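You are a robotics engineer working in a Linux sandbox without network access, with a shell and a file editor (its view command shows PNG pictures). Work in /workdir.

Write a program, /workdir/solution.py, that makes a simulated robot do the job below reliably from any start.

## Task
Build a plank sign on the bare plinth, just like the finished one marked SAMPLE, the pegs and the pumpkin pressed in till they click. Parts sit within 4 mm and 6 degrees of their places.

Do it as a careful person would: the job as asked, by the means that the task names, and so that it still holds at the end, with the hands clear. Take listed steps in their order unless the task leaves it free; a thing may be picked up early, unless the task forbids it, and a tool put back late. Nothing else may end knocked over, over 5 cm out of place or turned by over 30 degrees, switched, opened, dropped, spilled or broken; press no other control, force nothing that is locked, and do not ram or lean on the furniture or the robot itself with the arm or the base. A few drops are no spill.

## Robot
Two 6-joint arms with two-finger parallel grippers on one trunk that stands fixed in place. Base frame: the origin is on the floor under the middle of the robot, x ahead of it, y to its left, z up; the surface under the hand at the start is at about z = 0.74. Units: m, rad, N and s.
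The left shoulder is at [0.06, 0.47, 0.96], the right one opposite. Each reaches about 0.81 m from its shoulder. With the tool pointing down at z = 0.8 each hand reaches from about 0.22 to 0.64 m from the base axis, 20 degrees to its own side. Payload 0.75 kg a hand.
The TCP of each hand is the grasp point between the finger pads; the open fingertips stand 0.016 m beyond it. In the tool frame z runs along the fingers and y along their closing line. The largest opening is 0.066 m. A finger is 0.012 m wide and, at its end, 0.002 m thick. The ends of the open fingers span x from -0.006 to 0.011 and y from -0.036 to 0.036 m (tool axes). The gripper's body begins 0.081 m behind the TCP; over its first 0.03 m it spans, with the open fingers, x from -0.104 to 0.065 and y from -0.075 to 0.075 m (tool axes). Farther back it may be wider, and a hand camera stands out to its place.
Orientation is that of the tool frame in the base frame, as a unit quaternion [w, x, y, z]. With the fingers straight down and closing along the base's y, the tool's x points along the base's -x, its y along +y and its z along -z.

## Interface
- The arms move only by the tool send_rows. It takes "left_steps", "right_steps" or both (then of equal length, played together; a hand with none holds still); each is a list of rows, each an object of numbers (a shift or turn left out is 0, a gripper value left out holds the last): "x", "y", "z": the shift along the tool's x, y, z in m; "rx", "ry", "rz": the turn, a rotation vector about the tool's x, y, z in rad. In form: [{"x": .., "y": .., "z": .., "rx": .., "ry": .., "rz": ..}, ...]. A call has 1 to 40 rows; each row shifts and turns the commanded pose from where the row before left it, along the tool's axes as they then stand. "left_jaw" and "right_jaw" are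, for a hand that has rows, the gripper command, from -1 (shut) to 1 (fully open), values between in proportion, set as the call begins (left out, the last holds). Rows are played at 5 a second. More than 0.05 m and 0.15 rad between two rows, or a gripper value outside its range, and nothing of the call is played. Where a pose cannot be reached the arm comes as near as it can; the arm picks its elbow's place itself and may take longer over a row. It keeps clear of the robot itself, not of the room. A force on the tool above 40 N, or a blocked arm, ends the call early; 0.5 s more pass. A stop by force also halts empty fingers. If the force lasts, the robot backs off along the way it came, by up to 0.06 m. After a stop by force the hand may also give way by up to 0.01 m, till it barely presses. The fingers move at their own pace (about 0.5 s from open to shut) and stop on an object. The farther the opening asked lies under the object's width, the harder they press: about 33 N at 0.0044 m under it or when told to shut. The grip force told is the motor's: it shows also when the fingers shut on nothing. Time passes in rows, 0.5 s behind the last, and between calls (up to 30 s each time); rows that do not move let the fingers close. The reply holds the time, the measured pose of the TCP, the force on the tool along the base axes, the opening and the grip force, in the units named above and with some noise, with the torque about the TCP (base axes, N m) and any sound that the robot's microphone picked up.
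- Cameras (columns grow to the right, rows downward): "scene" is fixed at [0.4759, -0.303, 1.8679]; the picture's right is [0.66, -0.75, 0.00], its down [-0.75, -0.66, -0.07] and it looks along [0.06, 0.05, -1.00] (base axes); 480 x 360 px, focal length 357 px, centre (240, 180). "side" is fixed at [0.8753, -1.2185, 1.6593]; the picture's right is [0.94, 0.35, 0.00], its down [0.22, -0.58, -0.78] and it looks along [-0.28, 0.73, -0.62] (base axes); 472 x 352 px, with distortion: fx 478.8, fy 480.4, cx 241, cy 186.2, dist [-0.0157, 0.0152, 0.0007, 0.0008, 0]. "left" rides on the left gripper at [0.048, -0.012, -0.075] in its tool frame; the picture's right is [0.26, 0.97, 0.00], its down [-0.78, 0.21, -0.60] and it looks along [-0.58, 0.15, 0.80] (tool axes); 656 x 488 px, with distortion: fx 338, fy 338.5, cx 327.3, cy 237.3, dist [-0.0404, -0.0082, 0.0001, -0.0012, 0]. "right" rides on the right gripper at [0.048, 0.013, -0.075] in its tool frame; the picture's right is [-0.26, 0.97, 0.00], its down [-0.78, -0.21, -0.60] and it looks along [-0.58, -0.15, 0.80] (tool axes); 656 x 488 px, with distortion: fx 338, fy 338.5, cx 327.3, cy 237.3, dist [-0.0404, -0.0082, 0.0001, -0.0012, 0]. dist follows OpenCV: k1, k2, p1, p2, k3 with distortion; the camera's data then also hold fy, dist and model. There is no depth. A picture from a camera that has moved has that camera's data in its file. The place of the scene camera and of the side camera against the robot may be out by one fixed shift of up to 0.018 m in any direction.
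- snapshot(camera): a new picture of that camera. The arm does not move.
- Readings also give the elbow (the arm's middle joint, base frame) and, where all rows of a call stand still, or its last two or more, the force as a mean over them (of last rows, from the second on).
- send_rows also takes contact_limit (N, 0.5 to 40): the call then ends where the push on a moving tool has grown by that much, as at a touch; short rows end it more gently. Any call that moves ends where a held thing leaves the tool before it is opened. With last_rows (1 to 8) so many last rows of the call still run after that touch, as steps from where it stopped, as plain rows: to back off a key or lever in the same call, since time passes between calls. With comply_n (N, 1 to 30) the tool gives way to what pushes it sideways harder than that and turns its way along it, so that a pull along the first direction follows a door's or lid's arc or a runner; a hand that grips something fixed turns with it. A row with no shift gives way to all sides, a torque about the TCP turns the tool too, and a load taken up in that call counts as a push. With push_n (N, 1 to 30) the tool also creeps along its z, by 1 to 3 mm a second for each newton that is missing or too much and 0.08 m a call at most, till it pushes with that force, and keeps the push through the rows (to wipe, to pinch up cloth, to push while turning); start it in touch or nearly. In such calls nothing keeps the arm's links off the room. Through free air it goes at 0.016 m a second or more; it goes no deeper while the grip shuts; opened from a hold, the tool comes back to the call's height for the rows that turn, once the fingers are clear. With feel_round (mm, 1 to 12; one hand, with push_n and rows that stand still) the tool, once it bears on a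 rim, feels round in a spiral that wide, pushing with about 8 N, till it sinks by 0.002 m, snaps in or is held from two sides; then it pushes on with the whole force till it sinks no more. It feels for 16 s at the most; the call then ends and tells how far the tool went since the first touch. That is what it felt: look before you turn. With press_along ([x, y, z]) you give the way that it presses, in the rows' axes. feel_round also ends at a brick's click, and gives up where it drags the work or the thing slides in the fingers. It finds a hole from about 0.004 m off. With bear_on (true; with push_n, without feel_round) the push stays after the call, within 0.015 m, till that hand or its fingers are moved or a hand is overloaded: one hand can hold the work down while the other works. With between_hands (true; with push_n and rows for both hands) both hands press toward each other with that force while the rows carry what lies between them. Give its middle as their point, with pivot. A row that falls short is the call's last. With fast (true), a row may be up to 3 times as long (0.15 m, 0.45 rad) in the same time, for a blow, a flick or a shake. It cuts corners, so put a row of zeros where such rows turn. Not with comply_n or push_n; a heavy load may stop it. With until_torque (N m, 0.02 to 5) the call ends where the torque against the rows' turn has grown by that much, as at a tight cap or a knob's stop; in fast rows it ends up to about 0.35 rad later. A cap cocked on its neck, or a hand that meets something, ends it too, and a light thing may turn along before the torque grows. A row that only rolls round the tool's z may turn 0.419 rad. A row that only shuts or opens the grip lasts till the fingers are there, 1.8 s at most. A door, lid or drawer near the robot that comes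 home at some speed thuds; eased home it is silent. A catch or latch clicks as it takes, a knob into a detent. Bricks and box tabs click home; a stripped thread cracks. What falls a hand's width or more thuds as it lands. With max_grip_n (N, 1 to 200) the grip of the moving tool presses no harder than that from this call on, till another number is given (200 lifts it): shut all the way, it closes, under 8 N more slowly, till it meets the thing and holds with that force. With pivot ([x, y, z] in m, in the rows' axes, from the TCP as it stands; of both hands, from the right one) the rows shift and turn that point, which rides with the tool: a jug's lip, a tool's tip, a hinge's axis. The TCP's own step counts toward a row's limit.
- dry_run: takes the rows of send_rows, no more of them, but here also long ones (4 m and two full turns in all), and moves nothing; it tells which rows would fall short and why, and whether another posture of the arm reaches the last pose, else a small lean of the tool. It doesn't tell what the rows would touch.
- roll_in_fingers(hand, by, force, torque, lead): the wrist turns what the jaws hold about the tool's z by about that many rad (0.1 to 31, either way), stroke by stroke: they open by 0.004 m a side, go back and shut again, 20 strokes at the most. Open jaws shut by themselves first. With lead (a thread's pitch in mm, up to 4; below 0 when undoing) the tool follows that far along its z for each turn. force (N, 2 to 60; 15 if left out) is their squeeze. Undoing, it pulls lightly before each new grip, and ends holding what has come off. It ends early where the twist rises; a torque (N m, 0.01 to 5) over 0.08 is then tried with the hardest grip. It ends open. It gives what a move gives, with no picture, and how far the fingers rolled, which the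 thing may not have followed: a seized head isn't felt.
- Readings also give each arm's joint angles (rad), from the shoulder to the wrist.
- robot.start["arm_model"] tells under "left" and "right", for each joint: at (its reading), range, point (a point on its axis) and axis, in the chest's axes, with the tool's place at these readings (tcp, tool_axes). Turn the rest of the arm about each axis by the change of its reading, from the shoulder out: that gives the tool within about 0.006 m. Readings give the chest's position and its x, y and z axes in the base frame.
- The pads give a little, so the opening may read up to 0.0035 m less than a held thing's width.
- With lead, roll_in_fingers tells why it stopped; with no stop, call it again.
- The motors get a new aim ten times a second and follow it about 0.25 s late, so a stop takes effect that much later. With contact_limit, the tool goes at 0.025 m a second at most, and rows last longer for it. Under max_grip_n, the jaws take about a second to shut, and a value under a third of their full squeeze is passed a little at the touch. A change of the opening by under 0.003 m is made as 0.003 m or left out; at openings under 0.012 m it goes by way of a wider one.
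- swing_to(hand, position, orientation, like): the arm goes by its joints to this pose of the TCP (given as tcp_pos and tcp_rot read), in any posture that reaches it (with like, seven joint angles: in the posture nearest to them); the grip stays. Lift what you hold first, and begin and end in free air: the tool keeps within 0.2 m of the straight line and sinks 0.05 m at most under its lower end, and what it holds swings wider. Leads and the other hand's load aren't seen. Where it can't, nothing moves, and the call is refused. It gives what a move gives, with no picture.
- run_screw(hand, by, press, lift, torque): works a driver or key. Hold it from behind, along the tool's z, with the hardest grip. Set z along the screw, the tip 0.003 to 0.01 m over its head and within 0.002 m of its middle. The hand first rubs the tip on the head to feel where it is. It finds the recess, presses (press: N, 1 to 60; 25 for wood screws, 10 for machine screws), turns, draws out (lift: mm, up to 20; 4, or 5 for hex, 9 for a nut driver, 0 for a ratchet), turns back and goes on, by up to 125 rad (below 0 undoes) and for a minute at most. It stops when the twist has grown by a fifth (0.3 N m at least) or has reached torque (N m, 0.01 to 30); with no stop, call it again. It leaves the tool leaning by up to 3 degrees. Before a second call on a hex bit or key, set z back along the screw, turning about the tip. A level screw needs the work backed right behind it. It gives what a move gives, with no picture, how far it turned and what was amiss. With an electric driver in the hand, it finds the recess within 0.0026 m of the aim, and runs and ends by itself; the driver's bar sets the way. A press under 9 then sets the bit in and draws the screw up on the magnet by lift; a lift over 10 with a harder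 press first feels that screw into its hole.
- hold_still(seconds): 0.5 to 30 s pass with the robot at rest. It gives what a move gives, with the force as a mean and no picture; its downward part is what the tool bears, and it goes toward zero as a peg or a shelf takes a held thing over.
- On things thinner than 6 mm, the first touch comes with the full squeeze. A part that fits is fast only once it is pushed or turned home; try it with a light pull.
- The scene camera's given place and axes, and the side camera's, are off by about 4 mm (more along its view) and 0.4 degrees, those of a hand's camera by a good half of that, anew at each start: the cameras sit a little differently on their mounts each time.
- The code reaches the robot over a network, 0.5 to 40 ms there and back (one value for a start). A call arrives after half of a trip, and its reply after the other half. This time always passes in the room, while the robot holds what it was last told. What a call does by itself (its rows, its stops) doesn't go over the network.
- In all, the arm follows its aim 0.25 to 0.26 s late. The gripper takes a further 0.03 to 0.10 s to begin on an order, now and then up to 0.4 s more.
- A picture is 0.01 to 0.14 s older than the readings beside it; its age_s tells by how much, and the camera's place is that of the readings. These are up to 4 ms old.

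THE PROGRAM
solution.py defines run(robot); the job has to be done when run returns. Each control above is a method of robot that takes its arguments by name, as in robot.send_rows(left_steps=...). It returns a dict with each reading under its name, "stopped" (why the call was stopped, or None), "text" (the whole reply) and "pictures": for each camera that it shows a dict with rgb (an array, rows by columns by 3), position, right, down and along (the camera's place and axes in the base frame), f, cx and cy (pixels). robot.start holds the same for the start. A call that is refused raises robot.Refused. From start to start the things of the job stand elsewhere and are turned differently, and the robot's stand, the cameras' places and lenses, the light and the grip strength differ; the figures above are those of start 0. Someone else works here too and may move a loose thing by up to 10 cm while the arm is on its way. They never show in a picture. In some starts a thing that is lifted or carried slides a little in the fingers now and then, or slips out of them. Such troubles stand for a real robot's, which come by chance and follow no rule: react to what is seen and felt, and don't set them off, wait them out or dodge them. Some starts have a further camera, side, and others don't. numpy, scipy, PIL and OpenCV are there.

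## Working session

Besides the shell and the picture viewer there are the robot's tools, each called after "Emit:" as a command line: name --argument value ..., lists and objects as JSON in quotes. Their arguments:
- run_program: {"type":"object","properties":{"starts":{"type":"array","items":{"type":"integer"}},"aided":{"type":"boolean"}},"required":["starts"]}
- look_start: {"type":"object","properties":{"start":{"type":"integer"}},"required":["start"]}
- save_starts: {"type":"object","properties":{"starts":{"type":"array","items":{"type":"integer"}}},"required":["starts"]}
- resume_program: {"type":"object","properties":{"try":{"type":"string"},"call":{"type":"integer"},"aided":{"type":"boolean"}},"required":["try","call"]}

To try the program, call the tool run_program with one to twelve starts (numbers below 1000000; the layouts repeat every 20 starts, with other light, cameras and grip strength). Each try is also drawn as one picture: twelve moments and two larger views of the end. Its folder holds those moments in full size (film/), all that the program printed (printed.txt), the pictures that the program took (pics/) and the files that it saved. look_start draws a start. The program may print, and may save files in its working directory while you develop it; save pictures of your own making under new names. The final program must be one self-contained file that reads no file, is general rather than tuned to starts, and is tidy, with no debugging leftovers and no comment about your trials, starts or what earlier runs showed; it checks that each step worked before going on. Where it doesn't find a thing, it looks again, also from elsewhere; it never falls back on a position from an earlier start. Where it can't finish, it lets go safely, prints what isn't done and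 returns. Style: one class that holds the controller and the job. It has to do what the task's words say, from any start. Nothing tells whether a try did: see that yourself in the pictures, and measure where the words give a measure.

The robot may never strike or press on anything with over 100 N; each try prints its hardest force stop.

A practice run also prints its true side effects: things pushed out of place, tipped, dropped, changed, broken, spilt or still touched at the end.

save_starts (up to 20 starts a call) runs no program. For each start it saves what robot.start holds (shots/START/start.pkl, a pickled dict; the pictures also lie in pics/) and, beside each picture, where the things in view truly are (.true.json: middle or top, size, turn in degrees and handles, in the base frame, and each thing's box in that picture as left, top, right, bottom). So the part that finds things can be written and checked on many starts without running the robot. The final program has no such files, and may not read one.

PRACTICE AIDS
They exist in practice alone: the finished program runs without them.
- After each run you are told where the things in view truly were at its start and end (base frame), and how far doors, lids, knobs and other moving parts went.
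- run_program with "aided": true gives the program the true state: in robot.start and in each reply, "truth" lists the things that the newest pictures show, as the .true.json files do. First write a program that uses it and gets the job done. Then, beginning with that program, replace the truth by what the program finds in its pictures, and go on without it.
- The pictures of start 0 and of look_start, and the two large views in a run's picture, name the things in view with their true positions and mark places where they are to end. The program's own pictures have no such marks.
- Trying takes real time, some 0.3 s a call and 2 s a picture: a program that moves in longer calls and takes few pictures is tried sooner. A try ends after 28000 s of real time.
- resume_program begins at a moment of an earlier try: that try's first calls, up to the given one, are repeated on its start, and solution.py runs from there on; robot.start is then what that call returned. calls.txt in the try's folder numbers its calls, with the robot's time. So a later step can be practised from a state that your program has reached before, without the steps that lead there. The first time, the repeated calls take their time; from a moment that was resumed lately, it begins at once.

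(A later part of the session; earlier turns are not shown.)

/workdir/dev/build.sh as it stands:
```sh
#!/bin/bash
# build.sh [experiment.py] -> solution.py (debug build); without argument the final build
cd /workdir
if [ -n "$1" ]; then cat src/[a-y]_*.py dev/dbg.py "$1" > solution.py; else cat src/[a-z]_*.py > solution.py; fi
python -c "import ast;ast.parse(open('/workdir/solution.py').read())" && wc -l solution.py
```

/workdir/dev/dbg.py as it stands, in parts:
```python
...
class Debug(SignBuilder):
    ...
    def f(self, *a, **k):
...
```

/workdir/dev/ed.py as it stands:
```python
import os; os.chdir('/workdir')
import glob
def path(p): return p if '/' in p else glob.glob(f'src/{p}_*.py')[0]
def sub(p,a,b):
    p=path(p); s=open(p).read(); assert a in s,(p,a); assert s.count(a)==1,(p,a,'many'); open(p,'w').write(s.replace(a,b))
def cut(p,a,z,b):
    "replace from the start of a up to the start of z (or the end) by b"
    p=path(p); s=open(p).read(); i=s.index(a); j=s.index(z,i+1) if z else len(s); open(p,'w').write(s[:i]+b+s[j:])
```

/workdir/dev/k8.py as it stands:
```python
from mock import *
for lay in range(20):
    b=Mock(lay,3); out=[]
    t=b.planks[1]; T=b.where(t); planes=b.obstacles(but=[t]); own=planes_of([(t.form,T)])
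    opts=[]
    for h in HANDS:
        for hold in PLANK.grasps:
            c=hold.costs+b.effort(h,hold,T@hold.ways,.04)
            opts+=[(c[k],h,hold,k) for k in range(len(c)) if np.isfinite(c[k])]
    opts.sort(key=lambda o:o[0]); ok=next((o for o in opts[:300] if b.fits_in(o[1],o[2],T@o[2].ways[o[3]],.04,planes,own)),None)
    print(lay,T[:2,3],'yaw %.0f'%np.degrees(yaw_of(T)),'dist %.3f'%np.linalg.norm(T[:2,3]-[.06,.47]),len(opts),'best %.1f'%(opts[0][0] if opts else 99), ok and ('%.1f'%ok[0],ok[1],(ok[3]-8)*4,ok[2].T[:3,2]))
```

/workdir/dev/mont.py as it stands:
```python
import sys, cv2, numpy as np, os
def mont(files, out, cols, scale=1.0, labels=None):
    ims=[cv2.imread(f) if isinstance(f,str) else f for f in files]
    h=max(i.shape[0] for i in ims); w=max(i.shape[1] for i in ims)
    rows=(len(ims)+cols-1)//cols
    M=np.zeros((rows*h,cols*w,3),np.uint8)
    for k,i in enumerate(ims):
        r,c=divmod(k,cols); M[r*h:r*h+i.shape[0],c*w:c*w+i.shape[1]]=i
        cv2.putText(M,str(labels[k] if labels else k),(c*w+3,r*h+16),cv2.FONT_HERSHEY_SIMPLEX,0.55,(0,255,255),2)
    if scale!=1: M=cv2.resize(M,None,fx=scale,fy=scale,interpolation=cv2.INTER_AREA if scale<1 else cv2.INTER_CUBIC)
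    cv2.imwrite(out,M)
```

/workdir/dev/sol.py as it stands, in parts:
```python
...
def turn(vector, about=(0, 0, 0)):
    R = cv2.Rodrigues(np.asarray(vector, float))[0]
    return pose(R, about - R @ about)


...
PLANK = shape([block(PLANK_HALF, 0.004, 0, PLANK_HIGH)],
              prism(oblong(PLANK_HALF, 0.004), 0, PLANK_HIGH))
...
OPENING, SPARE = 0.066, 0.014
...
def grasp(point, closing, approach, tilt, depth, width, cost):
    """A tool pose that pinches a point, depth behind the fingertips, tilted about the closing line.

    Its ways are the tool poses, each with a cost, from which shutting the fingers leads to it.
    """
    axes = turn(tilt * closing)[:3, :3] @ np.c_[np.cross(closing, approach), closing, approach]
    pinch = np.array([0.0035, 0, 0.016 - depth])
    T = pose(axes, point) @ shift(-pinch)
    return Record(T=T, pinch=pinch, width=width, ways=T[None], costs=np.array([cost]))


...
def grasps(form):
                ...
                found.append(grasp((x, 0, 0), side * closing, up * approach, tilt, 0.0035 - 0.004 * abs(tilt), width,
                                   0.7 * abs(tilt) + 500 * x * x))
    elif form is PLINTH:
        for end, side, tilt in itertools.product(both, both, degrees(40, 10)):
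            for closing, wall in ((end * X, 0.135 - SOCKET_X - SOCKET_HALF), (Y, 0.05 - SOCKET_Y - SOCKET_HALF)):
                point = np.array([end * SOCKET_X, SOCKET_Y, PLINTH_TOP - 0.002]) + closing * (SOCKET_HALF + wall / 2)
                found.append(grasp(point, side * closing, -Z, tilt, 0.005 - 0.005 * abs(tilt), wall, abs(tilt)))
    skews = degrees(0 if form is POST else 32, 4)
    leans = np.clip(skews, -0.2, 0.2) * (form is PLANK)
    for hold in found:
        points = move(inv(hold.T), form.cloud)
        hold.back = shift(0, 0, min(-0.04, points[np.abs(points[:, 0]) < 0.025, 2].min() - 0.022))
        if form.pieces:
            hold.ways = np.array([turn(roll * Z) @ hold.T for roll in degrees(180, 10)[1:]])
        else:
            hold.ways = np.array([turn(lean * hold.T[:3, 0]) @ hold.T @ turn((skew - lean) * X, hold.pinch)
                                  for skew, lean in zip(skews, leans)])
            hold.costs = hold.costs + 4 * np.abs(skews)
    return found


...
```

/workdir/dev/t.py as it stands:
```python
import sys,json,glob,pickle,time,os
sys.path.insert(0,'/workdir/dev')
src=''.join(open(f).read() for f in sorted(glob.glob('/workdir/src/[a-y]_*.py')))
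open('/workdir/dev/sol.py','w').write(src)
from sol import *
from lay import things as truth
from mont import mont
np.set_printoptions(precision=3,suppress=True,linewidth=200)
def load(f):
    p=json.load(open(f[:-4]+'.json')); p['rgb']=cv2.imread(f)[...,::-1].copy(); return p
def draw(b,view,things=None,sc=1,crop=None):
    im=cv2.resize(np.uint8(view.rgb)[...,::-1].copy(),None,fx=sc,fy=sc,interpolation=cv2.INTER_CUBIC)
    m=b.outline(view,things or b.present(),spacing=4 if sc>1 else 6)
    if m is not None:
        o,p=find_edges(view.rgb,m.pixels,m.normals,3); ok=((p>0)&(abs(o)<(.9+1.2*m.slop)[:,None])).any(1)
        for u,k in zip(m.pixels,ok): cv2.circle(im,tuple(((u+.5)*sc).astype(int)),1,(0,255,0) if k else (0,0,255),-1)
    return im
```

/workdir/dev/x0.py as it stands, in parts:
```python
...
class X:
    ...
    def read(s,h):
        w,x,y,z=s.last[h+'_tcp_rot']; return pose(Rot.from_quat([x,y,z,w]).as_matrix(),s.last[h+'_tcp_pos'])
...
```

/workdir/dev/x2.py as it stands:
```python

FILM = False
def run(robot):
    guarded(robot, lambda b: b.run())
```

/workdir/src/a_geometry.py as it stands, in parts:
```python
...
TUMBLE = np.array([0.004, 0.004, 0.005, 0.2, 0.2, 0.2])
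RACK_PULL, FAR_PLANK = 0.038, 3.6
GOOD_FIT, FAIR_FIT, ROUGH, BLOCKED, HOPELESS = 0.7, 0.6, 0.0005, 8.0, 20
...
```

View /workdir/dev/a.png

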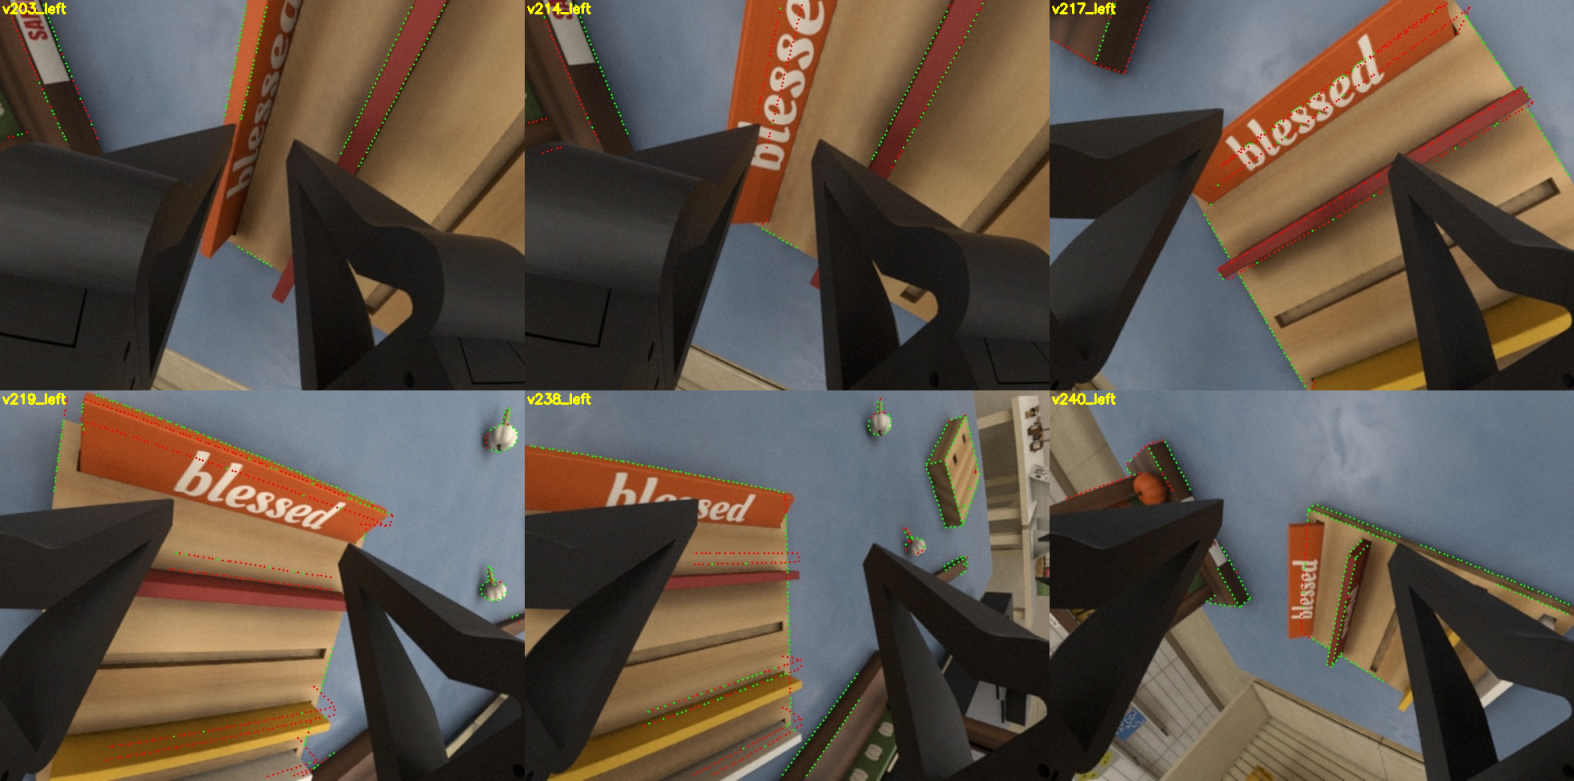

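```bash
cd /workdir; grep -n "SPARE" src/*.py | cut -c1-170; awk '/mount peg/{c++} c>=1&&c<=2' runs/043_start42/log.txt | cut -c1-150 | grep -v "f 0 miss" | head -75
```

```text
src/b_shapes.py:157:OPENING, SPARE = 0.066, 0.014
src/h_planning.py:37:        width, everything = min(OPENING, hold.width + SPARE), np.vstack([planes, own])
src/h_planning.py:179:                clear = [self.room(hand, self.solve(hand, U @ T), planes, hold.width + SPARE) > 0.003 for U in way[:count]]
src/i_handling.py:16:        self.jaws(hand, min(OPENING, hold.width + SPARE))
src/i_handling.py:52:        self.jaws(hand, min(OPENING, hold.width + SPARE))
src/i_handling.py:98:        planes, width = self.obstacles(but=[thing], arm=OTHER[hand]), self.arms[hand].hold.width + SPARE
src/j_job.py:40:            self.jaws(hand, min(OPENING, arm.width + SPARE))
> mount peg @305 t=824
> pick @305 t=824
  hold right cost 1.5 at [0.  0.  1.9] z [ 0.94  0.   -0.34] y [0. 1. 0.] skew 2
  see 308 right d 0.5mm 0.1deg ok: 5 bad: []
  settle 311 tries 1 left 1.9
  settle 314 tries 3 left 0.5
  shut 315 w 28.6 grip 25.400
  see 321 left d 0.2mm 0.1deg ok: 11 bad: []
  see 323 left d 0.8mm 0.1deg ok: 12 bad: []
  watch 323 in hand [2.4 0.1 0.1] mm [0.2 2.6 0.2] deg scatter [0.3, 0.3]
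  settle 325 tries 2 left 0.8
  guide 327 f 3 miss [-1.2 -0.5 -1.8] rot [-0.1  0.1  0.2] F [-4 -3  1] lead [ 0  7 -1 -6 -5  3] w 28.6
  see 328 left d 0.2mm 0.0deg ok: 11 bad: []
  settle 329 tries 1 left 0.9
  guide 331 f 3 miss [0.5 0.8 3. ] rot [ 0.3  0.1 -0. ] F [4 3 4] lead [ 0 10  8 -8 -6 -7] w 28.6
  see 332 left d 0.2mm 0.0deg ok: 12 bad: []
  guide 334 f 3 miss [-0.5  0.3  2.8] rot [ 0.2  0.2 -0. ] F [-1 -1  4] lead [ 0 13  4 -8 -5 -7] w 28.6
  see 335 left d 0.1mm 0.0deg ok: 12 bad: []
  guide 337 f 3 miss [-0.9 -0.3  2.9] rot [0.3 0.2 0. ] F [0 0 3] lead [ 2 14  2 -9 -8 -5] w 28.6
  see 338 left d 0.5mm 0.0deg ok: 12 bad: []
  guide 340 f 3 miss [-0.7 -0.5  2.7] rot [ 0.3 -0.1 -0. ] F [3 2 4] lead [  2  14  -1 -11  -6   2] w 28.6
  see 341 left d 0.0mm 0.0deg ok: 11 bad: []
  guide 343 f 3 miss [-0.4 -0.6  2.9] rot [0.2 0.1 0. ] F [2 2 3] lead [ 2 13  4 -6 -8 -7] w 28.6
  see 344 left d 0.2mm 0.0deg ok: 10 bad: []
  guide 346 f 3 miss [-0.5  0.2  2.9] rot [ 0.3  0.  -0.1] F [ 0 -1  4] lead [  0  14   2 -10  -4  -3] w 28.6
  see 347 left d 0.5mm 0.0deg ok: 12 bad: []
  guide 349 f 3 miss [-1.9 -0.   3. ] rot [0.3 0.3 0.2] F [0 0 4] lead [  0  14   2  -7 -10  -7] w 28.6
  see 350 left d 0.2mm 0.0deg ok: 12 bad: []
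  guide 352 f 3 miss [-1.5 -0.1  2.7] rot [0.3 0.1 0.1] F [2 2 5] lead [  0  15  -1 -10  -7  -1] w 28.6
  see 353 left d 0.4mm 0.0deg ok: 11 bad: []
  guide 355 f 3 miss [-2.1 -0.6  3.1] rot [0.1 0.1 0.3] F [-4 -5  3] lead [ 1 16  1 -3 -9 -6] w 28.6
  see 356 left d 0.2mm 0.0deg ok: 11 bad: []
  guide 358 f 3 miss [-1.2 -0.1  2.7] rot [ 0.2 -0.   0.3] F [ 0 -1  4] lead [ 1 13  4 -5 -9 -3] w 28.6
  see 359 left d 0.2mm 0.0deg ok: 11 bad: []
  guide 361 f 3 miss [-1.4 -0.9  3. ] rot [0.3 0.1 0. ] F [ 0 -1  4] lead [ 2 17 -2 -8 -7 -3] w 28.6
  see 362 left d 0.1mm 0.0deg ok: 11 bad: []
  guide 364 f 3 miss [-1.1 -0.8  2.9] rot [0.3 0.  0.1] F [-1 -2  4] lead [ 2 15  0 -9 -8 -1] w 28.6
  see 365 left d 0.0mm 0.0deg ok: 11 bad: []
  guide 367 f 3 miss [-0.9 -0.8  2.9] rot [0.1 0.1 0.3] F [6 5 5] lead [  2  13   5  -2 -10  -8] w 28.6
  see 368 left d 0.0mm 0.0deg ok: 11 bad: []
  guide 370 f 3 miss [-1.7 -1.4  2.8] rot [ 0.1 -0.1  0.3] F [ 1 -1  3] lead [  3  17  -1  -3 -10  -2] w 28.6
  see 371 left d 0.1mm 0.0deg ok: 11 bad: []
!! 371 the peg doesn't find its hole @ mount>mount>seat_knob>tap_in
> recover left @371 t=971
> recover right @371 t=971
> mount peg @372 t=975
  see 376 left d 0.7mm 0.1deg ok: 11 bad: ['post']
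  see 378 left d 2.0mm 0.3deg ok: 12 bad: []
  see 380 left d 1.2mm 0.0deg ok: 11 bad: []
  watch 380 in hand [-1.3 -0.  -1.4] mm [-0.2  1.   2.5] deg scatter [0.7, 0.3]
  settle 382 tries 2 left 1.1
  guide 384 f 3 miss [-1.3 -2.2 -7.2] rot [-0.9  0.5  0.2] F [-3 -1 -2] lead [ 1  1 -2  6  0 -2] w 28.6
  see 385 left d 0.0mm 0.0deg ok: 11 bad: []
  settle 386 tries 1 left 0.4
  guide 388 f 3 miss [-0.3 -0.1  0.9] rot [-0.1  0.1 -0.2] F [6 4 2] lead [-1 12  2 -6  0 -4] w 28.6
  guide 389 f 6 miss [-0.2  0.   2. ] rot [ 0.1 -0.1 -0.3] F [1 3 7] lead [ -1  24   3 -17  -1   0] w 28.6
  guide 390 f 9 miss [-0.6 -0.3  1.5] rot [-0.   0.1 -0.1] F [ 0  1 10] lead [ -1  31   8 -18  -6  -5] w 28.6
  see 391 left d 0.1mm 0.0deg ok: 11 bad: []
  guide 392 f 4 miss [0.4 0.3 4.1] rot [ 0.4 -0.  -0.3] F [3 2 6] lead [  0  18   4 -15  -3  -4] w 28.6
  guide 393 f 8 miss [-0.2  0.2  3.9] rot [ 0.2 -0.2 -0.2] F [ 1  1 10] lead [ -1  32   8 -19  -4  -3] w 28.6
   HEARD 394 snap
  guide 394 f 12 miss [-0.3 -1.2 -7.1] rot [-0.7  0.4 -0.2] F [8 7 9] lead [  0  27   6 -23  -4   5] w 28.6
  guide 395 f 3 miss [-0.1 -0.6  0. ] rot [-0.1  0.  -0.2] F [5 6 2] lead [ 0 11  0 -6  0 -2] w 28.6
> release peg plinth @395 t=1034
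  est peg True [-0.3 -0.7  0.2] mm [-0.   0.1  0.8] deg
  true cream pumpkin peg [-104.   21.  222.] -78 0
```

```bash
cd /workdir/dev; cat > e_.py <<'E'
from ed import *
sub('b','return Record(T=T, pinch=pinch, width=width, ways=T[None], costs=np.array([cost]))',
 'return Record(T=T, pinch=pinch, width=width, gape=np.clip(width + SPARE, 0.028, OPENING),\n                  ways=T[None], costs=np.array([cost]))')
sub('b','''    leans = np.clip(skews, -0.2, 0.2) * (form is PLANK)
''','')
sub('b','''np.array([turn(lean * hold.T[:3, 0]) @ hold.T @ turn((skew - lean) * X, hold.pinch)
                                  for skew, lean in zip(skews, leans)])''','np.array([hold.T @ turn(skew * X, hold.pinch) for skew in skews])')
sub('h','''        width, everything = min(OPENING, hold.width + SPARE), np.vstack([planes, own])
        checks = ((T, width, everything), (T @ hold.back, width, everything),''','''        everything = np.vstack([planes, own])
        checks = ((T, hold.gape, everything), (T @ hold.back, hold.gape, everything),''')
sub('h','planes, hold.width + SPARE)','planes, hold.gape)')
import re
p='/workdir/src/i_handling.py'; s=open(p).read()
s=s.replace('min(OPENING, hold.width + SPARE)','hold.gape').replace('self.arms[hand].hold.width + SPARE','self.arms[hand].hold.gape'); open(p,'w').write(s)
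E
python e_.py; export OMP_NUM_THREADS=1 OPENBLAS_NUM_THREADS=1; python k8.py | cut -c1-120
```

```text
Traceback (most recent call last):
  File "/workdir/dev/k8.py", line 3, in <module>
    b=Mock(lay,3); out=[]
  File "/workdir/dev/mock.py", line 10, in __init__
    pr=P(get('green plank')[0]); a,b=sorted(get('grooved post'),key=lambda t:-t['centre'][1])
         ~~~~~~~~~~~~~~~~~~^^^
IndexError: list index out of range
```

```bash
cd /workdir; export OMP_NUM_THREADS=1 OPENBLAS_NUM_THREADS=1; python dev/k8.py | cut -c1-120;  V=1 python dev/mock.py 1 18 0
```

```text
0 [0.538 0.073] yaw -116 dist 0.621 473 best 1.7 ('1.7', 'left', 16, array([ 0.,  0., -1.]))
1 [0.579 0.265] yaw -88 dist 0.558 736 best 0.4 ('0.4', 'left', 0, array([ 0.,  0., -1.]))
2 [0.607 0.398] yaw -77 dist 0.552 761 best 0.4 ('0.4', 'left', 0, array([ 0.,  0., -1.]))
3 [0.607 0.133] yaw -85 dist 0.642 307 best 1.9 ('1.9', 'left', 4, array([ 0.5  ,  0.   , -0.866]))
4 [0.628 0.26 ] yaw -76 dist 0.605 495 best 1.1 ('1.1', 'left', 0, array([ 0.342,  0.   , -0.94 ]))
5 [0.601 0.22 ] yaw -89 dist 0.596 562 best 1.1 ('1.1', 'left', 4, array([ 0.174,  0.   , -0.985]))
6 [0.606 0.22 ] yaw -86 dist 0.600 538 best 1.2 ('1.2', 'left', 0, array([ 0.342,  0.   , -0.94 ]))
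7 [0.557 0.333] yaw -77 dist 0.516 902 best 0.2 ('0.2', 'left', 0, array([ 0.,  0., -1.]))
8 [0.58  0.266] yaw -96 dist 0.559 730 best 0.4 ('0.4', 'left', 0, array([ 0.,  0., -1.]))
9 [0.64  0.257] yaw -76 dist 0.618 433 best 1.4 ('1.4', 'left', 4, array([ 0.342,  0.   , -0.94 ]))
10 [0.559 0.085] yaw -95 dist 0.630 380 best 1.7 ('1.7', 'left', 8, array([ 0.342,  0.   , -0.94 ]))
11 [0.666 0.165] yaw -98 dist 0.679 156 best 3.2 ('3.4', 'left', 28, array([ 0.,  0., -1.]))
12 [0.548 0.081] yaw -92 dist 0.624 407 best 1.5 ('1.5', 'left', 0, array([ 0.5  ,  0.   , -0.866]))
13 [0.614 0.322] yaw -97 dist 0.574 670 best 0.7 ('0.7', 'left', 4, array([ 0.,  0., -1.]))
14 [0.596 0.226] yaw -97 dist 0.589 617 best 1.0 ('1.0', 'left', 8, array([ 0.,  0., -1.]))
15 [0.55  0.121] yaw -77 dist 0.602 482 best 0.9 ('0.9', 'left', 0, array([ 0.342,  0.   , -0.94 ]))
16 [0.727 0.346] yaw -100 dist 0.679 173 best 3.1 ('3.2', 'left', 28, array([ 0.,  0., -1.]))
17 [0.669 0.246] yaw -89 dist 0.649 304 best 2.4 ('2.4', 'left', 20, array([ 0.174,  0.   , -0.985]))
18 [0.656 0.097] yaw -113 dist 0.703 38 best 4.4 None
19 [0.513 0.312] yaw -82 dist 0.480 1019 best 0.1 ('0.1', 'left', 0, array([ 0.,  0., -1.]))
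18 ok cpu 103 sim 641 snaps 52   plak l c0.2 t0 | DRAG 21 ->0.28 0.03 95 plih r c0.0 t0 | | PARK !! the pumpkin is not where it should be | !!SEARCH pumpkin | PARK !! the pumpkin can't be moved to a better place | post r c0.9 t30 | post r c0.7 t15 | | PARK pumn r c6.0 t75 ->0.45,-0.06 pumn l c2.5 t60 cl10 | plak l c0.6 t0 | plak l c2.8 t0 SKEW28 | plak l c0.2 t0 | plak l c1.6 t0 SKEW12 | plak l c0.3 t0 | rail r c0.6 t30 | | PARK pegg r c3.4 t123 ->0.42,-0.36 pegg r c1.3 t50 | pegg r c1.5 t70
0 ok cpu 94 sim 641 snaps 54 | PARK pegg r c2.0 t84 ->0.27,-0.18 | PARK rail r c2.6 t15 ->0.30,-0.36 | DRAG 20 ->0.35 -0.03 152 plih r c0.0 t10 | pumn r c1.0 t30 cl-10 | post r c0.7 t45 | post r c0.7 t15 | plak l c1.1 t20 | plak l c3.0 t20 SKEW20 | plak l c0.9 t20 | plak l c1.9 t20 SKEW8 | plak l c0.9 t20 | rail r c0.8 t30 | | PARK pegg r c2.2 t84 ->0.33,-0.24 pegg r c1.3 t50 | pegg r c1.3 t50
```

```bash
cd /workdir; sed -i 's/RACK_PULL, FAR_PLANK = 0.038, 3.6/RACK_PULL, FAR_PLANK = 0.038, 2.9/' src/a_geometry.py; dev/build.sh dev/x2.py
```

```text
2479 solution.py
```

Emit:
run_program --starts '[118,111,116,103,109,112,117,110]' --aided true

```text
start 118: the program ran to its end; ended at 785 s after 268 calls; force stops 0; side effects: none; picture: runs/044_start118/film.png
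truly, at the start (base frame, m): bare sign plinth middle [0.402, -0.121, 0.753], turned -17.0 degrees; grooved post middle [0.563, -0.457, 0.856], turned -159.0 degrees; grooved post middle [0.594, -0.542, 0.856], turned -69.0 degrees; green plank middle [0.56, 0.138, 0.764], turned -113.0 degrees; orange plank middle [0.655, 0.097, 0.764], turned -113.0 degrees; white plank middle [0.464, 0.179, 0.764], turned -113.0 degrees; red plank middle [0.608, 0.117, 0.764], turned -113.0 degrees; yellow plank middle [0.512, 0.158, 0.764], turned -113.0 degrees; sign cap rail middle [0.329, -0.398, 0.748], turned 77.0 degrees; cream pumpkin peg middle [0.668, -0.219, 0.754], turned -110.0 degrees; cream pumpkin peg middle [0.466, -0.253, 0.754], turned 25.0 degrees; orange wooden pumpkin middle [0.679, -0.57, 0.762], turned 16.0 degrees
truly, at the end (base frame, m): bare sign plinth middle [0.288, 0.043, 0.753], turned 95.0 degrees; grooved post middle [0.257, 0.141, 0.846], turned -85.0 degrees; grooved post middle [0.274, -0.058, 0.846], turned 95.0 degrees; green plank middle [0.265, 0.042, 0.784], turned 95.0 degrees; orange plank middle [0.266, 0.042, 0.82], turned 95.0 degrees; white plank middle [0.266, 0.042, 0.856], turned 95.0 degrees; red plank middle [0.265, 0.042, 0.892], turned 95.0 degrees; yellow plank middle [0.484, 0.174, 0.763], turned -113.0 degrees; sign cap rail middle [0.329, -0.398, 0.748], turned 77.0 degrees; cream pumpkin peg middle [0.668, -0.219, 0.754], turned -110.0 degrees; cream pumpkin peg middle [0.464, -0.248, 0.754], turned 97.0 degrees; orange wooden pumpkin middle [0.307, 0.13, 0.777], turned 42.0 degrees; post and peg rack middle [0.532, -0.517, 0.758], turned -69.0 degrees
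Not set in: plank, rail, peg, peg (the plank can't be moved to a better place).
['76:the pumpkin is not where it should be', "83:the pumpkin can't be moved to a better place", '266:the plank has shifted', "266:the plank can't be moved to a better place"]
calls 268 sim 785 real 972 cpu 116

start 111: the program ran to its end; ended at 1146 s after 414 calls; force stops 0; side effects: none; picture: runs/044_start111/film.png
truly, at the start (base frame, m): bare sign plinth middle [0.493, -0.1, 0.753], turned 87.0 degrees; grooved post middle [0.616, -0.395, 0.856], turned -178.0 degrees; grooved post middle [0.62, -0.485, 0.856], turned -88.0 degrees; green plank middle [0.563, 0.179, 0.764], turned -98.0 degrees; orange plank middle [0.666, 0.164, 0.764], turned -98.0 degrees; white plank middle [0.46, 0.194, 0.764], turned -98.0 degrees; red plank middle [0.614, 0.171, 0.764], turned -98.0 degrees; yellow plank middle [0.511, 0.186, 0.764], turned -98.0 degrees; sign cap rail middle [0.34, 0.15, 0.748], turned 90.0 degrees; cream pumpkin peg middle [0.655, -0.181, 0.754], turned -57.0 degrees; cream pumpkin peg middle [0.404, -0.313, 0.754], turned -82.0 degrees; orange wooden pumpkin middle [0.377, -0.235, 0.762], turned -33.0 degrees; plank rack middle [0.563, 0.179, 0.746], turned -98.0 degrees
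truly, at the end (base frame, m): bare sign plinth middle [0.286, 0.031, 0.753], turned 86.0 degrees; grooved post middle [0.272, 0.133, 0.846], turned -94.0 degrees; grooved post middle [0.257, -0.066, 0.846], turned 86.0 degrees; green plank middle [0.264, 0.034, 0.784], turned 85.0 degrees; orange plank middle [0.265, 0.033, 0.82], turned 85.0 degrees; white plank middle [0.264, 0.034, 0.856], turned 86.0 degrees; red plank middle [0.264, 0.034, 0.892], turned 86.0 degrees; yellow plank middle [0.264, 0.034, 0.928], turned 86.0 degrees; sign cap rail middle [0.265, 0.034, 0.955], turned 86.0 degrees; cream pumpkin peg middle [0.273, 0.137, 0.962], turned -129.0 degrees; cream pumpkin peg middle [0.257, -0.07, 0.962], turned -140.0 degrees; orange wooden pumpkin middle [0.318, 0.114, 0.777], turned -86.0 degrees
The sign is built.
[]
calls 414 sim 1146 real 1578 cpu 146

start 116: the program ran to its end; ended at 991 s after 350 calls; force stops 0; side effects: none; picture: runs/044_start116/film.png
truly, at the start (base frame, m): bare sign plinth middle [0.369, 0.279, 0.753], turned 84.0 degrees; grooved post middle [0.527, -0.227, 0.856], turned 172.0 degrees; grooved post middle [0.515, -0.316, 0.856], turned -98.0 degrees; green plank middle [0.625, 0.364, 0.764], turned -100.0 degrees; orange plank middle [0.727, 0.345, 0.764], turned -100.0 degrees; white plank middle [0.522, 0.383, 0.764], turned -100.0 degrees; red plank middle [0.676, 0.354, 0.764], turned -100.0 degrees; yellow plank middle [0.573, 0.373, 0.764], turned -100.0 degrees; sign cap rail middle [0.526, 0.045, 0.748], turned 172.0 degrees; cream pumpkin peg middle [0.249, -0.212, 0.754], turned -140.0 degrees; cream pumpkin peg middle [0.704, -0.137, 0.754], turned 6.0 degrees; orange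 wooden pumpkin middle [0.595, -0.058, 0.762], turned -174.0 degrees; plank rack middle [0.625, 0.364, 0.746], turned -100.0 degrees; post and peg rack middle [0.472, -0.265, 0.758], turned -98.0 degrees
truly, at the end (base frame, m): bare sign plinth middle [0.312, 0.058, 0.753], turned 93.0 degrees; grooved post middle [0.285, 0.157, 0.846], turned -87.0 degrees; grooved post middle [0.295, -0.043, 0.846], turned 93.0 degrees; green plank middle [0.29, 0.056, 0.784], turned 93.0 degrees; orange plank middle [0.29, 0.056, 0.82], turned 93.0 degrees; white plank middle [0.29, 0.057, 0.856], turned 93.0 degrees; red plank middle [0.29, 0.058, 0.892], turned 92.0 degrees; yellow plank middle [0.29, 0.057, 0.928], turned 93.0 degrees; sign cap rail middle [0.289, 0.056, 0.955], turned 93.0 degrees; cream pumpkin peg middle [0.295, -0.047, 0.962], turned -84.0 degrees; cream pumpkin peg middle [0.704, -0.137, 0.754], turned 6.0 degrees; orange wooden pumpkin middle [0.334, 0.144, 0.777], turned -88.0 degrees
Not set in: peg (the peg can't be moved to a better place).
['93:the pumpkin has shifted', '219:the plank has shifted', '221:the plank has shifted', '223:the plank has shifted', '225:the plank has shifted', '307:the peg is not where it should be', "314:the peg can't be moved to a better place"]
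calls 350 sim 991 real 1261 cpu 137

start 103: the program ran to its end; ended at 981 s after 388 calls; force stops 0; side effects: none; picture: runs/044_start103/film.png
truly, at the start (base frame, m): bare sign plinth middle [0.693, -0.223, 0.753], turned -130.0 degrees; grooved post middle [0.435, -0.421, 0.856], turned -157.0 degrees; grooved post middle [0.47, -0.504, 0.856], turned -67.0 degrees; green plank middle [0.503, 0.124, 0.764], turned -85.0 degrees; orange plank middle [0.606, 0.133, 0.764], turned -85.0 degrees; white plank middle [0.399, 0.115, 0.764], turned -85.0 degrees; red plank middle [0.554, 0.128, 0.764], turned -85.0 degrees; yellow plank middle [0.451, 0.12, 0.764], turned -85.0 degrees; sign cap rail middle [0.498, -0.184, 0.748], turned -95.0 degrees; cream pumpkin peg middle [0.366, -0.045, 0.754], turned 124.0 degrees; cream pumpkin peg middle [0.588, -0.448, 0.754], turned -8.0 degrees; orange wooden pumpkin middle [0.416, -0.266, 0.762], turned -62.0 degrees; plank rack middle [0.503, 0.124, 0.746], turned -85.0 degrees; post and peg rack middle [0.406, -0.482, 0.758], turned -67.0 degrees
truly, at the end (base frame, m): bare sign plinth middle [0.34, -0.092, 0.753], turned -40.0 degrees; grooved post middle [0.431, -0.14, 0.846], turned 140.0 degrees; grooved post middle [0.278, -0.01, 0.846], turned -40.0 degrees; green plank middle [0.355, -0.075, 0.784], turned -40.0 degrees; orange plank middle [0.354, -0.074, 0.82], turned -40.0 degrees; white plank middle [0.355, -0.075, 0.856], turned -40.0 degrees; red plank middle [0.354, -0.075, 0.892], turned -40.0 degrees; yellow plank middle [0.355, -0.075, 0.928], turned -41.0 degrees; sign cap rail middle [0.355, -0.075, 0.955], turned -40.0 degrees; cream pumpkin peg middle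 [0.434, -0.142, 0.962], turned -156.0 degrees; cream pumpkin peg middle [0.275, -0.008, 0.962], turned 169.0 degrees; orange wooden pumpkin middle [0.388, -0.167, 0.777], turned -150.0 degrees; post and peg rack middle [0.406, -0.482, 0.758], turned -67.0 degrees
The sign is built.
[]
calls 388 sim 981 real 1348 cpu 108

start 109: the program ran to its end; ended at 959 s after 364 calls; force stops 0; side effects: none; picture: runs/044_start109/film.png
truly, at the start (base frame, m): bare sign plinth middle [0.627, -0.101, 0.753], turned 91.0 degrees; grooved post middle [0.617, -0.313, 0.856], turned 178.0 degrees; grooved post middle [0.614, -0.403, 0.856], turned -92.0 degrees; green plank middle [0.539, 0.232, 0.764], turned -76.0 degrees; orange plank middle [0.64, 0.258, 0.764], turned -76.0 degrees; white plank middle [0.439, 0.207, 0.764], turned -76.0 degrees; red plank middle [0.59, 0.245, 0.764], turned -76.0 degrees; yellow plank middle [0.489, 0.22, 0.764], turned -76.0 degrees; sign cap rail middle [0.295, -0.19, 0.748], turned 74.0 degrees; cream pumpkin peg middle [0.389, -0.153, 0.754], turned -166.0 degrees; cream pumpkin peg middle [0.5, -0.458, 0.774], turned -56.0 degrees; orange wooden pumpkin middle [0.5, -0.207, 0.762], turned 48.0 degrees; plank rack middle [0.539, 0.232, 0.746], turned -76.0 degrees; post and peg rack middle [0.565, -0.356, 0.758], turned -92.0 degrees
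truly, at the end (base frame, m): bare sign plinth middle [0.395, -0.026, 0.753], turned -12.0 degrees; grooved post middle [0.498, -0.025, 0.846], turned 168.0 degrees; grooved post middle [0.302, 0.016, 0.846], turned -11.0 degrees; green plank middle [0.4, -0.005, 0.784], turned -12.0 degrees; orange plank middle [0.401, -0.005, 0.82], turned -12.0 degrees; white plank middle [0.401, -0.004, 0.856], turned -12.0 degrees; red plank middle [0.401, -0.005, 0.892], turned -11.0 degrees; yellow plank middle [0.401, -0.005, 0.928], turned -11.0 degrees; sign cap rail middle [0.4, -0.005, 0.955], turned 168.0 degrees; cream pumpkin peg middle [0.502, -0.026, 0.962], turned -131.0 degrees; cream pumpkin peg middle [0.298, 0.017, 0.962], turned 51.0 degrees; orange wooden pumpkin middle [0.473, -0.069, 0.777], turned -134.0 degrees
The sign is built.
[]
calls 364 sim 959 real 1264 cpu 105

start 112: the program ran to its end; ended at 1160 s after 429 calls; force stops 0; side effects: none; picture: runs/044_start112/film.png
truly, at the start (base frame, m): bare sign plinth middle [0.687, -0.16, 0.753], turned 158.0 degrees; grooved post middle [0.49, -0.431, 0.856], turned -179.0 degrees; grooved post middle [0.492, -0.521, 0.856], turned -89.0 degrees; green plank middle [0.444, 0.085, 0.764], turned -92.0 degrees; orange plank middle [0.547, 0.082, 0.764], turned -92.0 degrees; white plank middle [0.34, 0.088, 0.764], turned -92.0 degrees; red plank middle [0.495, 0.083, 0.764], turned -92.0 degrees; yellow plank middle [0.392, 0.086, 0.764], turned -92.0 degrees; sign cap rail middle [0.444, -0.185, 0.748], turned -92.0 degrees; cream pumpkin peg middle [0.355, -0.204, 0.754], turned 71.0 degrees; cream pumpkin peg middle [0.683, -0.442, 0.754], turned 62.0 degrees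; orange wooden pumpkin middle [0.55, -0.371, 0.762], turned -42.0 degrees; plank rack middle [0.444, 0.085, 0.746], turned -92.0 degrees; post and peg rack middle [0.441, -0.477, 0.758], turned -89.0 degrees
truly, at the end (base frame, m): bare sign plinth middle [0.391, -0.136, 0.753], turned 164.0 degrees; grooved post middle [0.289, -0.129, 0.846], turned -16.0 degrees; grooved post middle [0.481, -0.184, 0.846], turned 164.0 degrees; green plank middle [0.384, -0.156, 0.784], turned 164.0 degrees; orange plank middle [0.385, -0.157, 0.82], turned 164.0 degrees; white plank middle [0.386, -0.157, 0.856], turned 164.0 degrees; red plank middle [0.385, -0.156, 0.892], turned 164.0 degrees; yellow plank middle [0.384, -0.156, 0.928], turned 164.0 degrees; sign cap rail middle [0.385, -0.157, 0.955], turned 164.0 degrees; cream pumpkin peg middle [0.485, -0.186, 0.962], turned -132.0 degrees; cream pumpkin peg middle [0.285, -0.128, 0.962], turned -59.0 degrees; orange wooden pumpkin middle [0.316, -0.087, 0.777], turned -66.0 degrees; post and peg rack middle [0.441, -0.477, 0.758], turned -89.0 degrees
The sign is built.
['235:the plank has shifted', '241:the plank rack is not where it should be']
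calls 429 sim 1160 real 1485 cpu 142

start 117: the program ran to its end; ended at 1089 s after 395 calls; force stops 0; side effects: none; picture: runs/044_start117/film.png
truly, at the start (base frame, m): bare sign plinth middle [0.586, -0.16, 0.753], turned 21.0 degrees; grooved post middle [0.535, -0.355, 0.856], turned 180.0 degrees; grooved post middle [0.535, -0.445, 0.856], turned -90.0 degrees; green plank middle [0.565, 0.244, 0.764], turned -89.0 degrees; orange plank middle [0.669, 0.245, 0.764], turned -89.0 degrees; white plank middle [0.461, 0.243, 0.764], turned -89.0 degrees; red plank middle [0.617, 0.245, 0.764], turned -89.0 degrees; yellow plank middle [0.513, 0.244, 0.764], turned -89.0 degrees; sign cap rail middle [0.41, 0.004, 0.748], turned 0.0 degrees; cream pumpkin peg middle [0.36, -0.296, 0.754], turned 55.0 degrees; cream pumpkin peg middle [0.72, -0.324, 0.754], turned -59.0 degrees; orange wooden pumpkin middle [0.354, -0.452, 0.762], turned 160.0 degrees; plank rack middle [0.565, 0.244, 0.746], turned -89.0 degrees; post and peg rack middle [0.485, -0.4, 0.758], turned -90.0 degrees
truly, at the end (base frame, m): bare sign plinth middle [0.355, -0.017, 0.753], turned -4.0 degrees; grooved post middle [0.257, 0.012, 0.846], turned -4.0 degrees; grooved post middle [0.457, -0.002, 0.846], turned 176.0 degrees; green plank middle [0.357, 0.005, 0.784], turned -4.0 degrees; orange plank middle [0.357, 0.005, 0.82], turned -4.0 degrees; white plank middle [0.356, 0.005, 0.856], turned -4.0 degrees; red plank middle [0.356, 0.005, 0.892], turned -4.0 degrees; yellow plank middle [0.356, 0.005, 0.928], turned -4.0 degrees; sign cap rail middle [0.357, 0.005, 0.955], turned -4.0 degrees; cream pumpkin peg middle [0.253, 0.012, 0.963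], turned -61.0 degrees; cream pumpkin peg middle [0.461, -0.003, 0.962], turned -40.0 degrees; orange wooden pumpkin middle [0.438, -0.049, 0.777], turned 159.0 degrees
The sign is built.
['278:the rail is not where it should be', '363:the peg has shifted']
calls 395 sim 1089 real 1421 cpu 127

start 110: the program ran to its end; ended at 902 s after 302 calls; force stops 0; side effects: none; picture: runs/044_start110/film.png
truly, at the start (base frame, m): bare sign plinth middle [0.596, -0.111, 0.753], turned -172.0 degrees; grooved post middle [0.535, -0.355, 0.856], turned 180.0 degrees; grooved post middle [0.535, -0.445, 0.856], turned -90.0 degrees; green plank middle [0.455, 0.094, 0.764], turned -95.0 degrees; orange plank middle [0.559, 0.085, 0.764], turned -95.0 degrees; white plank middle [0.351, 0.102, 0.764], turned -95.0 degrees; red plank middle [0.507, 0.089, 0.764], turned -95.0 degrees; yellow plank middle [0.403, 0.098, 0.764], turned -95.0 degrees; sign cap rail middle [0.571, -0.255, 0.748], turned 179.0 degrees; cream pumpkin peg middle [0.332, -0.303, 0.754], turned -166.0 degrees; cream pumpkin peg middle [0.497, -0.537, 0.754], turned -9.0 degrees; orange wooden pumpkin middle [0.326, -0.19, 0.762], turned -117.0 degrees; plank rack middle [0.455, 0.094, 0.746], turned -95.0 degrees; post and peg rack middle [0.485, -0.4, 0.758], turned -90.0 degrees
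truly, at the end (base frame, m): bare sign plinth middle [0.259, 0.045, 0.753], turned 88.0 degrees; grooved post middle [0.241, 0.146, 0.846], turned -92.0 degrees; grooved post middle [0.232, -0.054, 0.846], turned 88.0 degrees; green plank middle [0.236, 0.046, 0.784], turned 87.0 degrees; orange plank middle [0.236, 0.045, 0.82], turned 87.0 degrees; white plank middle [0.237, 0.045, 0.856], turned 87.0 degrees; red plank middle [0.236, 0.045, 0.892], turned 88.0 degrees; yellow plank middle [0.401, 0.102, 0.763], turned -94.0 degrees; sign cap rail middle [0.571, -0.255, 0.748], turned 179.0 degrees; cream pumpkin peg middle [0.332, -0.303, 0.754], turned -166.0 degrees; cream pumpkin peg middle [0.497, -0.537, 0.754], turned -9.0 degrees; orange wooden pumpkin middle [0.288, 0.129, 0.777], turned -122.0 degrees
Not set in: plank, rail, peg, peg (the plank can't be moved to a better place).
['237:the plank has shifted', '262:the plank has shifted', '266:the plank has shifted', '300:the plank has shifted', "300:the plank can't be moved to a better place"]
calls 302 sim 902 real 1085 cpu 123
```

```bash
cd /workdir; for r in 118 110; do echo == $r; grep -n "" runs/044_start$r/log.txt | grep -v "guide\|settle" | tail -32 | cut -c1-150; done
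```

```text
== 118
204:  see 235 right d 0.0mm 0.0deg ok: 9 bad: []
207:> release plank plinth @237 t=704
208:  see 240 right d 0.1mm 0.0deg ok: 9 bad: []
209:  est plank True [ 0.1 -0.2  0.1] mm [-0.   0.   0.1] deg
210:  true white plank [  1.  22. 116.] 0 0
211:> mount plank @240 t=707
212:> pick @240 t=707
213:  hold left cost 0.8 at [ 0.  0. 26.] z [ 0.  0. -1.] y [ 0. -1.  0.] skew 18
214:  see 243 left d 0.8mm 0.1deg ok: 3 bad: ['plank']
217:  shut 249 w 6.8 grip 28.700
219:  see 253 right d 0.2mm 0.0deg ok: 9 bad: []
220:  watch 253 in hand [-1.5 -0.1  0.9] mm [-0.1 -0.5  0.2] deg scatter [1.0, 0.5]
222:  see 256 right d 0.1mm 0.0deg ok: 9 bad: []
225:> release plank plinth @258 t=756
226:  see 261 right d 0.1mm 0.0deg ok: 9 bad: []
227:  est plank True [ 0.  -0.2 -0.1] mm [-0.1 -0.3  0. ] deg
228:  true red plank [  1.  23. 152.] 0 0
229:> mount plank @261 t=759
230:> pick @261 t=759
231:  hold left cost 2.4 at [ 0.  0. 26.] z [ 0.  0. -1.] y [ 0. -1.  0.] skew 8
232:  see 264 left d 0.0mm 0.0deg ok: 2 bad: ['plank']
233:  see 266 left d 0.7mm 0.1deg ok: 5 bad: []
234:! pick Trouble('the plank has shifted')
235:!! 266 the plank has shifted @ mount>mount>fetch>pick>grab>take_hold>take_hold
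236:> recover left @266 t=773
237:> recover right @266 t=773
238:> mount plank @266 t=773
239:> park plank @266 t=773
240:! park Blocked("the plank can't be moved to a better place")
241:!! 266 the plank can't be moved to a better place @ mount>mount>fetch>park
242:> recover left @266 t=773
243:> recover right @266 t=773
== 110
227:> recover left @266 t=780
228:> recover right @266 t=780
229:> mount plank @266 t=780
230:> pick @266 t=780
231:  hold left cost 1.2 at [-15.   0.  26.] z [ 0.  0. -1.] y [ 0. -1.  0.] skew 5
232:  see 268 left d 0.1mm 0.0deg ok: 2 bad: ['plank', 'plank']
233:  see 270 left d 0.1mm 0.0deg ok: 4 bad: ['plank', 'plank']
234:  see 272 left d 0.4mm 0.1deg ok: 4 bad: ['plank']
237:  shut 279 w 6.9 grip 32.700
239:  see 284 right d 0.7mm 0.2deg ok: 7 bad: []
240:  watch 284 in hand [-3.3 -0.1 -1.1] mm [ 0.1  2.7 -0.3] deg scatter [0.9, 0.5]
242:  see 287 right d 0.1mm 0.0deg ok: 7 bad: []
245:> release plank plinth @289 t=859
246:  see 292 right d 0.2mm 0.0deg ok: 6 bad: []
247:  est plank True [ 0.1 -0.5 -0.1] mm [-0.   0.1 -0.2] deg
248:  true red plank [ -1.  23. 152.] 0 0
249:> mount plank @292 t=862
250:> pick @292 t=862
251:  hold left cost 2.7 at [ 0.  0. 26.] z [ 0.  0. -1.] y [ 0. -1.  0.] skew 9
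252:  see 295 left d 0.1mm 0.0deg ok: 3 bad: ['plinth', 'post', 'plank']
253:  see 298 left d 0.3mm 0.1deg ok: 5 bad: ['plinth', 'plank']
254:  see 300 left d 0.4mm 0.0deg ok: 6 bad: []
255:! pick Trouble('the plank has shifted')
256:!! 300 the plank has shifted @ mount>mount>fetch>pick>grab>take_hold>take_hold
257:> recover left @300 t=889
258:> recover right @300 t=889
259:> mount plank @300 t=889
260:> park plank @300 t=889
261:! park Blocked("the plank can't be moved to a better place")
262:!! 300 the plank can't be moved to a better place @ mount>mount>fetch>park
263:> recover left @300 t=889
264:> recover right @300 t=889
```

```bash
cd /workdir; echo == 116; grep -v "guide\|settle" runs/044_start116/log.txt | awk '/@21[0-9]/{f=1} f' | head -24 | cut -c1-150; grep -v "guide\|settle" runs/044_start116/log.txt | awk '/mount peg/{f=1} f' | head -24 | cut -c1-150
```

```text
== 116
> release plank plinth @213 t=637
  see 216 right d 0.1mm 0.0deg ok: 7 bad: []
  est plank True [ 0.1 -0.  -0.3] mm [-0. -0. -0.] deg
  true orange plank [-1. 23. 80.] 0 0
> mount plank @216 t=640
> pick @216 t=640
  hold left cost 0.2 at [ 0.  0. 26.] z [ 0.  0. -1.] y [ 0. -1.  0.] skew 0
  see 219 left d 0.0mm 0.0deg ok: 3 bad: ['plank']
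! pick Trouble('the plank has shifted')
!! 219 the plank has shifted @ mount>mount>fetch>pick>grab>take_hold>take_hold
> recover left @219 t=649
> recover right @219 t=649
> mount plank @219 t=649
> pick @219 t=649
  hold left cost 0.4 at [ 0.  0. 26.] z [ 0.  0. -1.] y [ 0. -1.  0.] skew 0
  see 221 left d 0.1mm 0.0deg ok: 3 bad: ['plank']
! pick Trouble('the plank has shifted')
!! 221 the plank has shifted @ mount>mount>fetch>pick>grab>take_hold>take_hold
> recover left @221 t=650
> recover right @221 t=650
> mount plank @221 t=650
> pick @221 t=650
  hold left cost 0.5 at [ 0.  0. 26.] z [-0.17  0.   -0.98] y [ 0. -1.  0.] skew 1
  see 223 left d 0.0mm 0.0deg ok: 3 bad: ['plank']
> mount peg @307 t=859
> park peg @307 t=859
! park Blocked("the peg can't be moved to a better place")
!! 307 the peg is not where it should be @ mount>mount>fetch>lose
> recover left @307 t=859
> recover right @307 t=859
> mount peg @307 t=859
> at_home peg @307 t=859
< at_home False cpu 0.0
> search peg @310 t=873
  see 312 right d 0.0mm 0.0deg ok: 1 bad: []
  see 314 right d 0.2mm 0.1deg ok: 3 bad: []
> fit_part peg @314 t=885
< fit_part (True, array([ 0.702, -0.12 ,  0.754]), array([-0.249,  0.963,  0.101])) cpu 2.3
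> park peg @314 t=885
! park Blocked("the peg can't be moved to a better place")
!! 314 the peg can't be moved to a better place @ mount>mount>fetch>park
> recover left @314 t=885
> recover right @314 t=885
> mount peg @314 t=885
> pick @314 t=885
  hold right cost 2.3 at [0. 0. 2.] z [-0.98  0.   -0.17] y [0. 1. 0.] skew 11
  see 316 right d 0.3mm 0.1deg ok: 2 bad: []
  shut 322 w 29.1 grip 33.300
```

```bash
cd /workdir/dev; python - <<'E'
from mont import mont
import glob
fs=[]
for r,ks in (('118',(264,266)),('110',(237,262,268,295,300)),('116',(219,221))):
    for k in ks: fs+=glob.glob(f'/workdir/runs/044_start{r}/v{k:03d}_*')
mont(fs,'a.png',3,.8,[f.split('start')[1][:-4] for f in fs])
E
```

```text
(no output)
```

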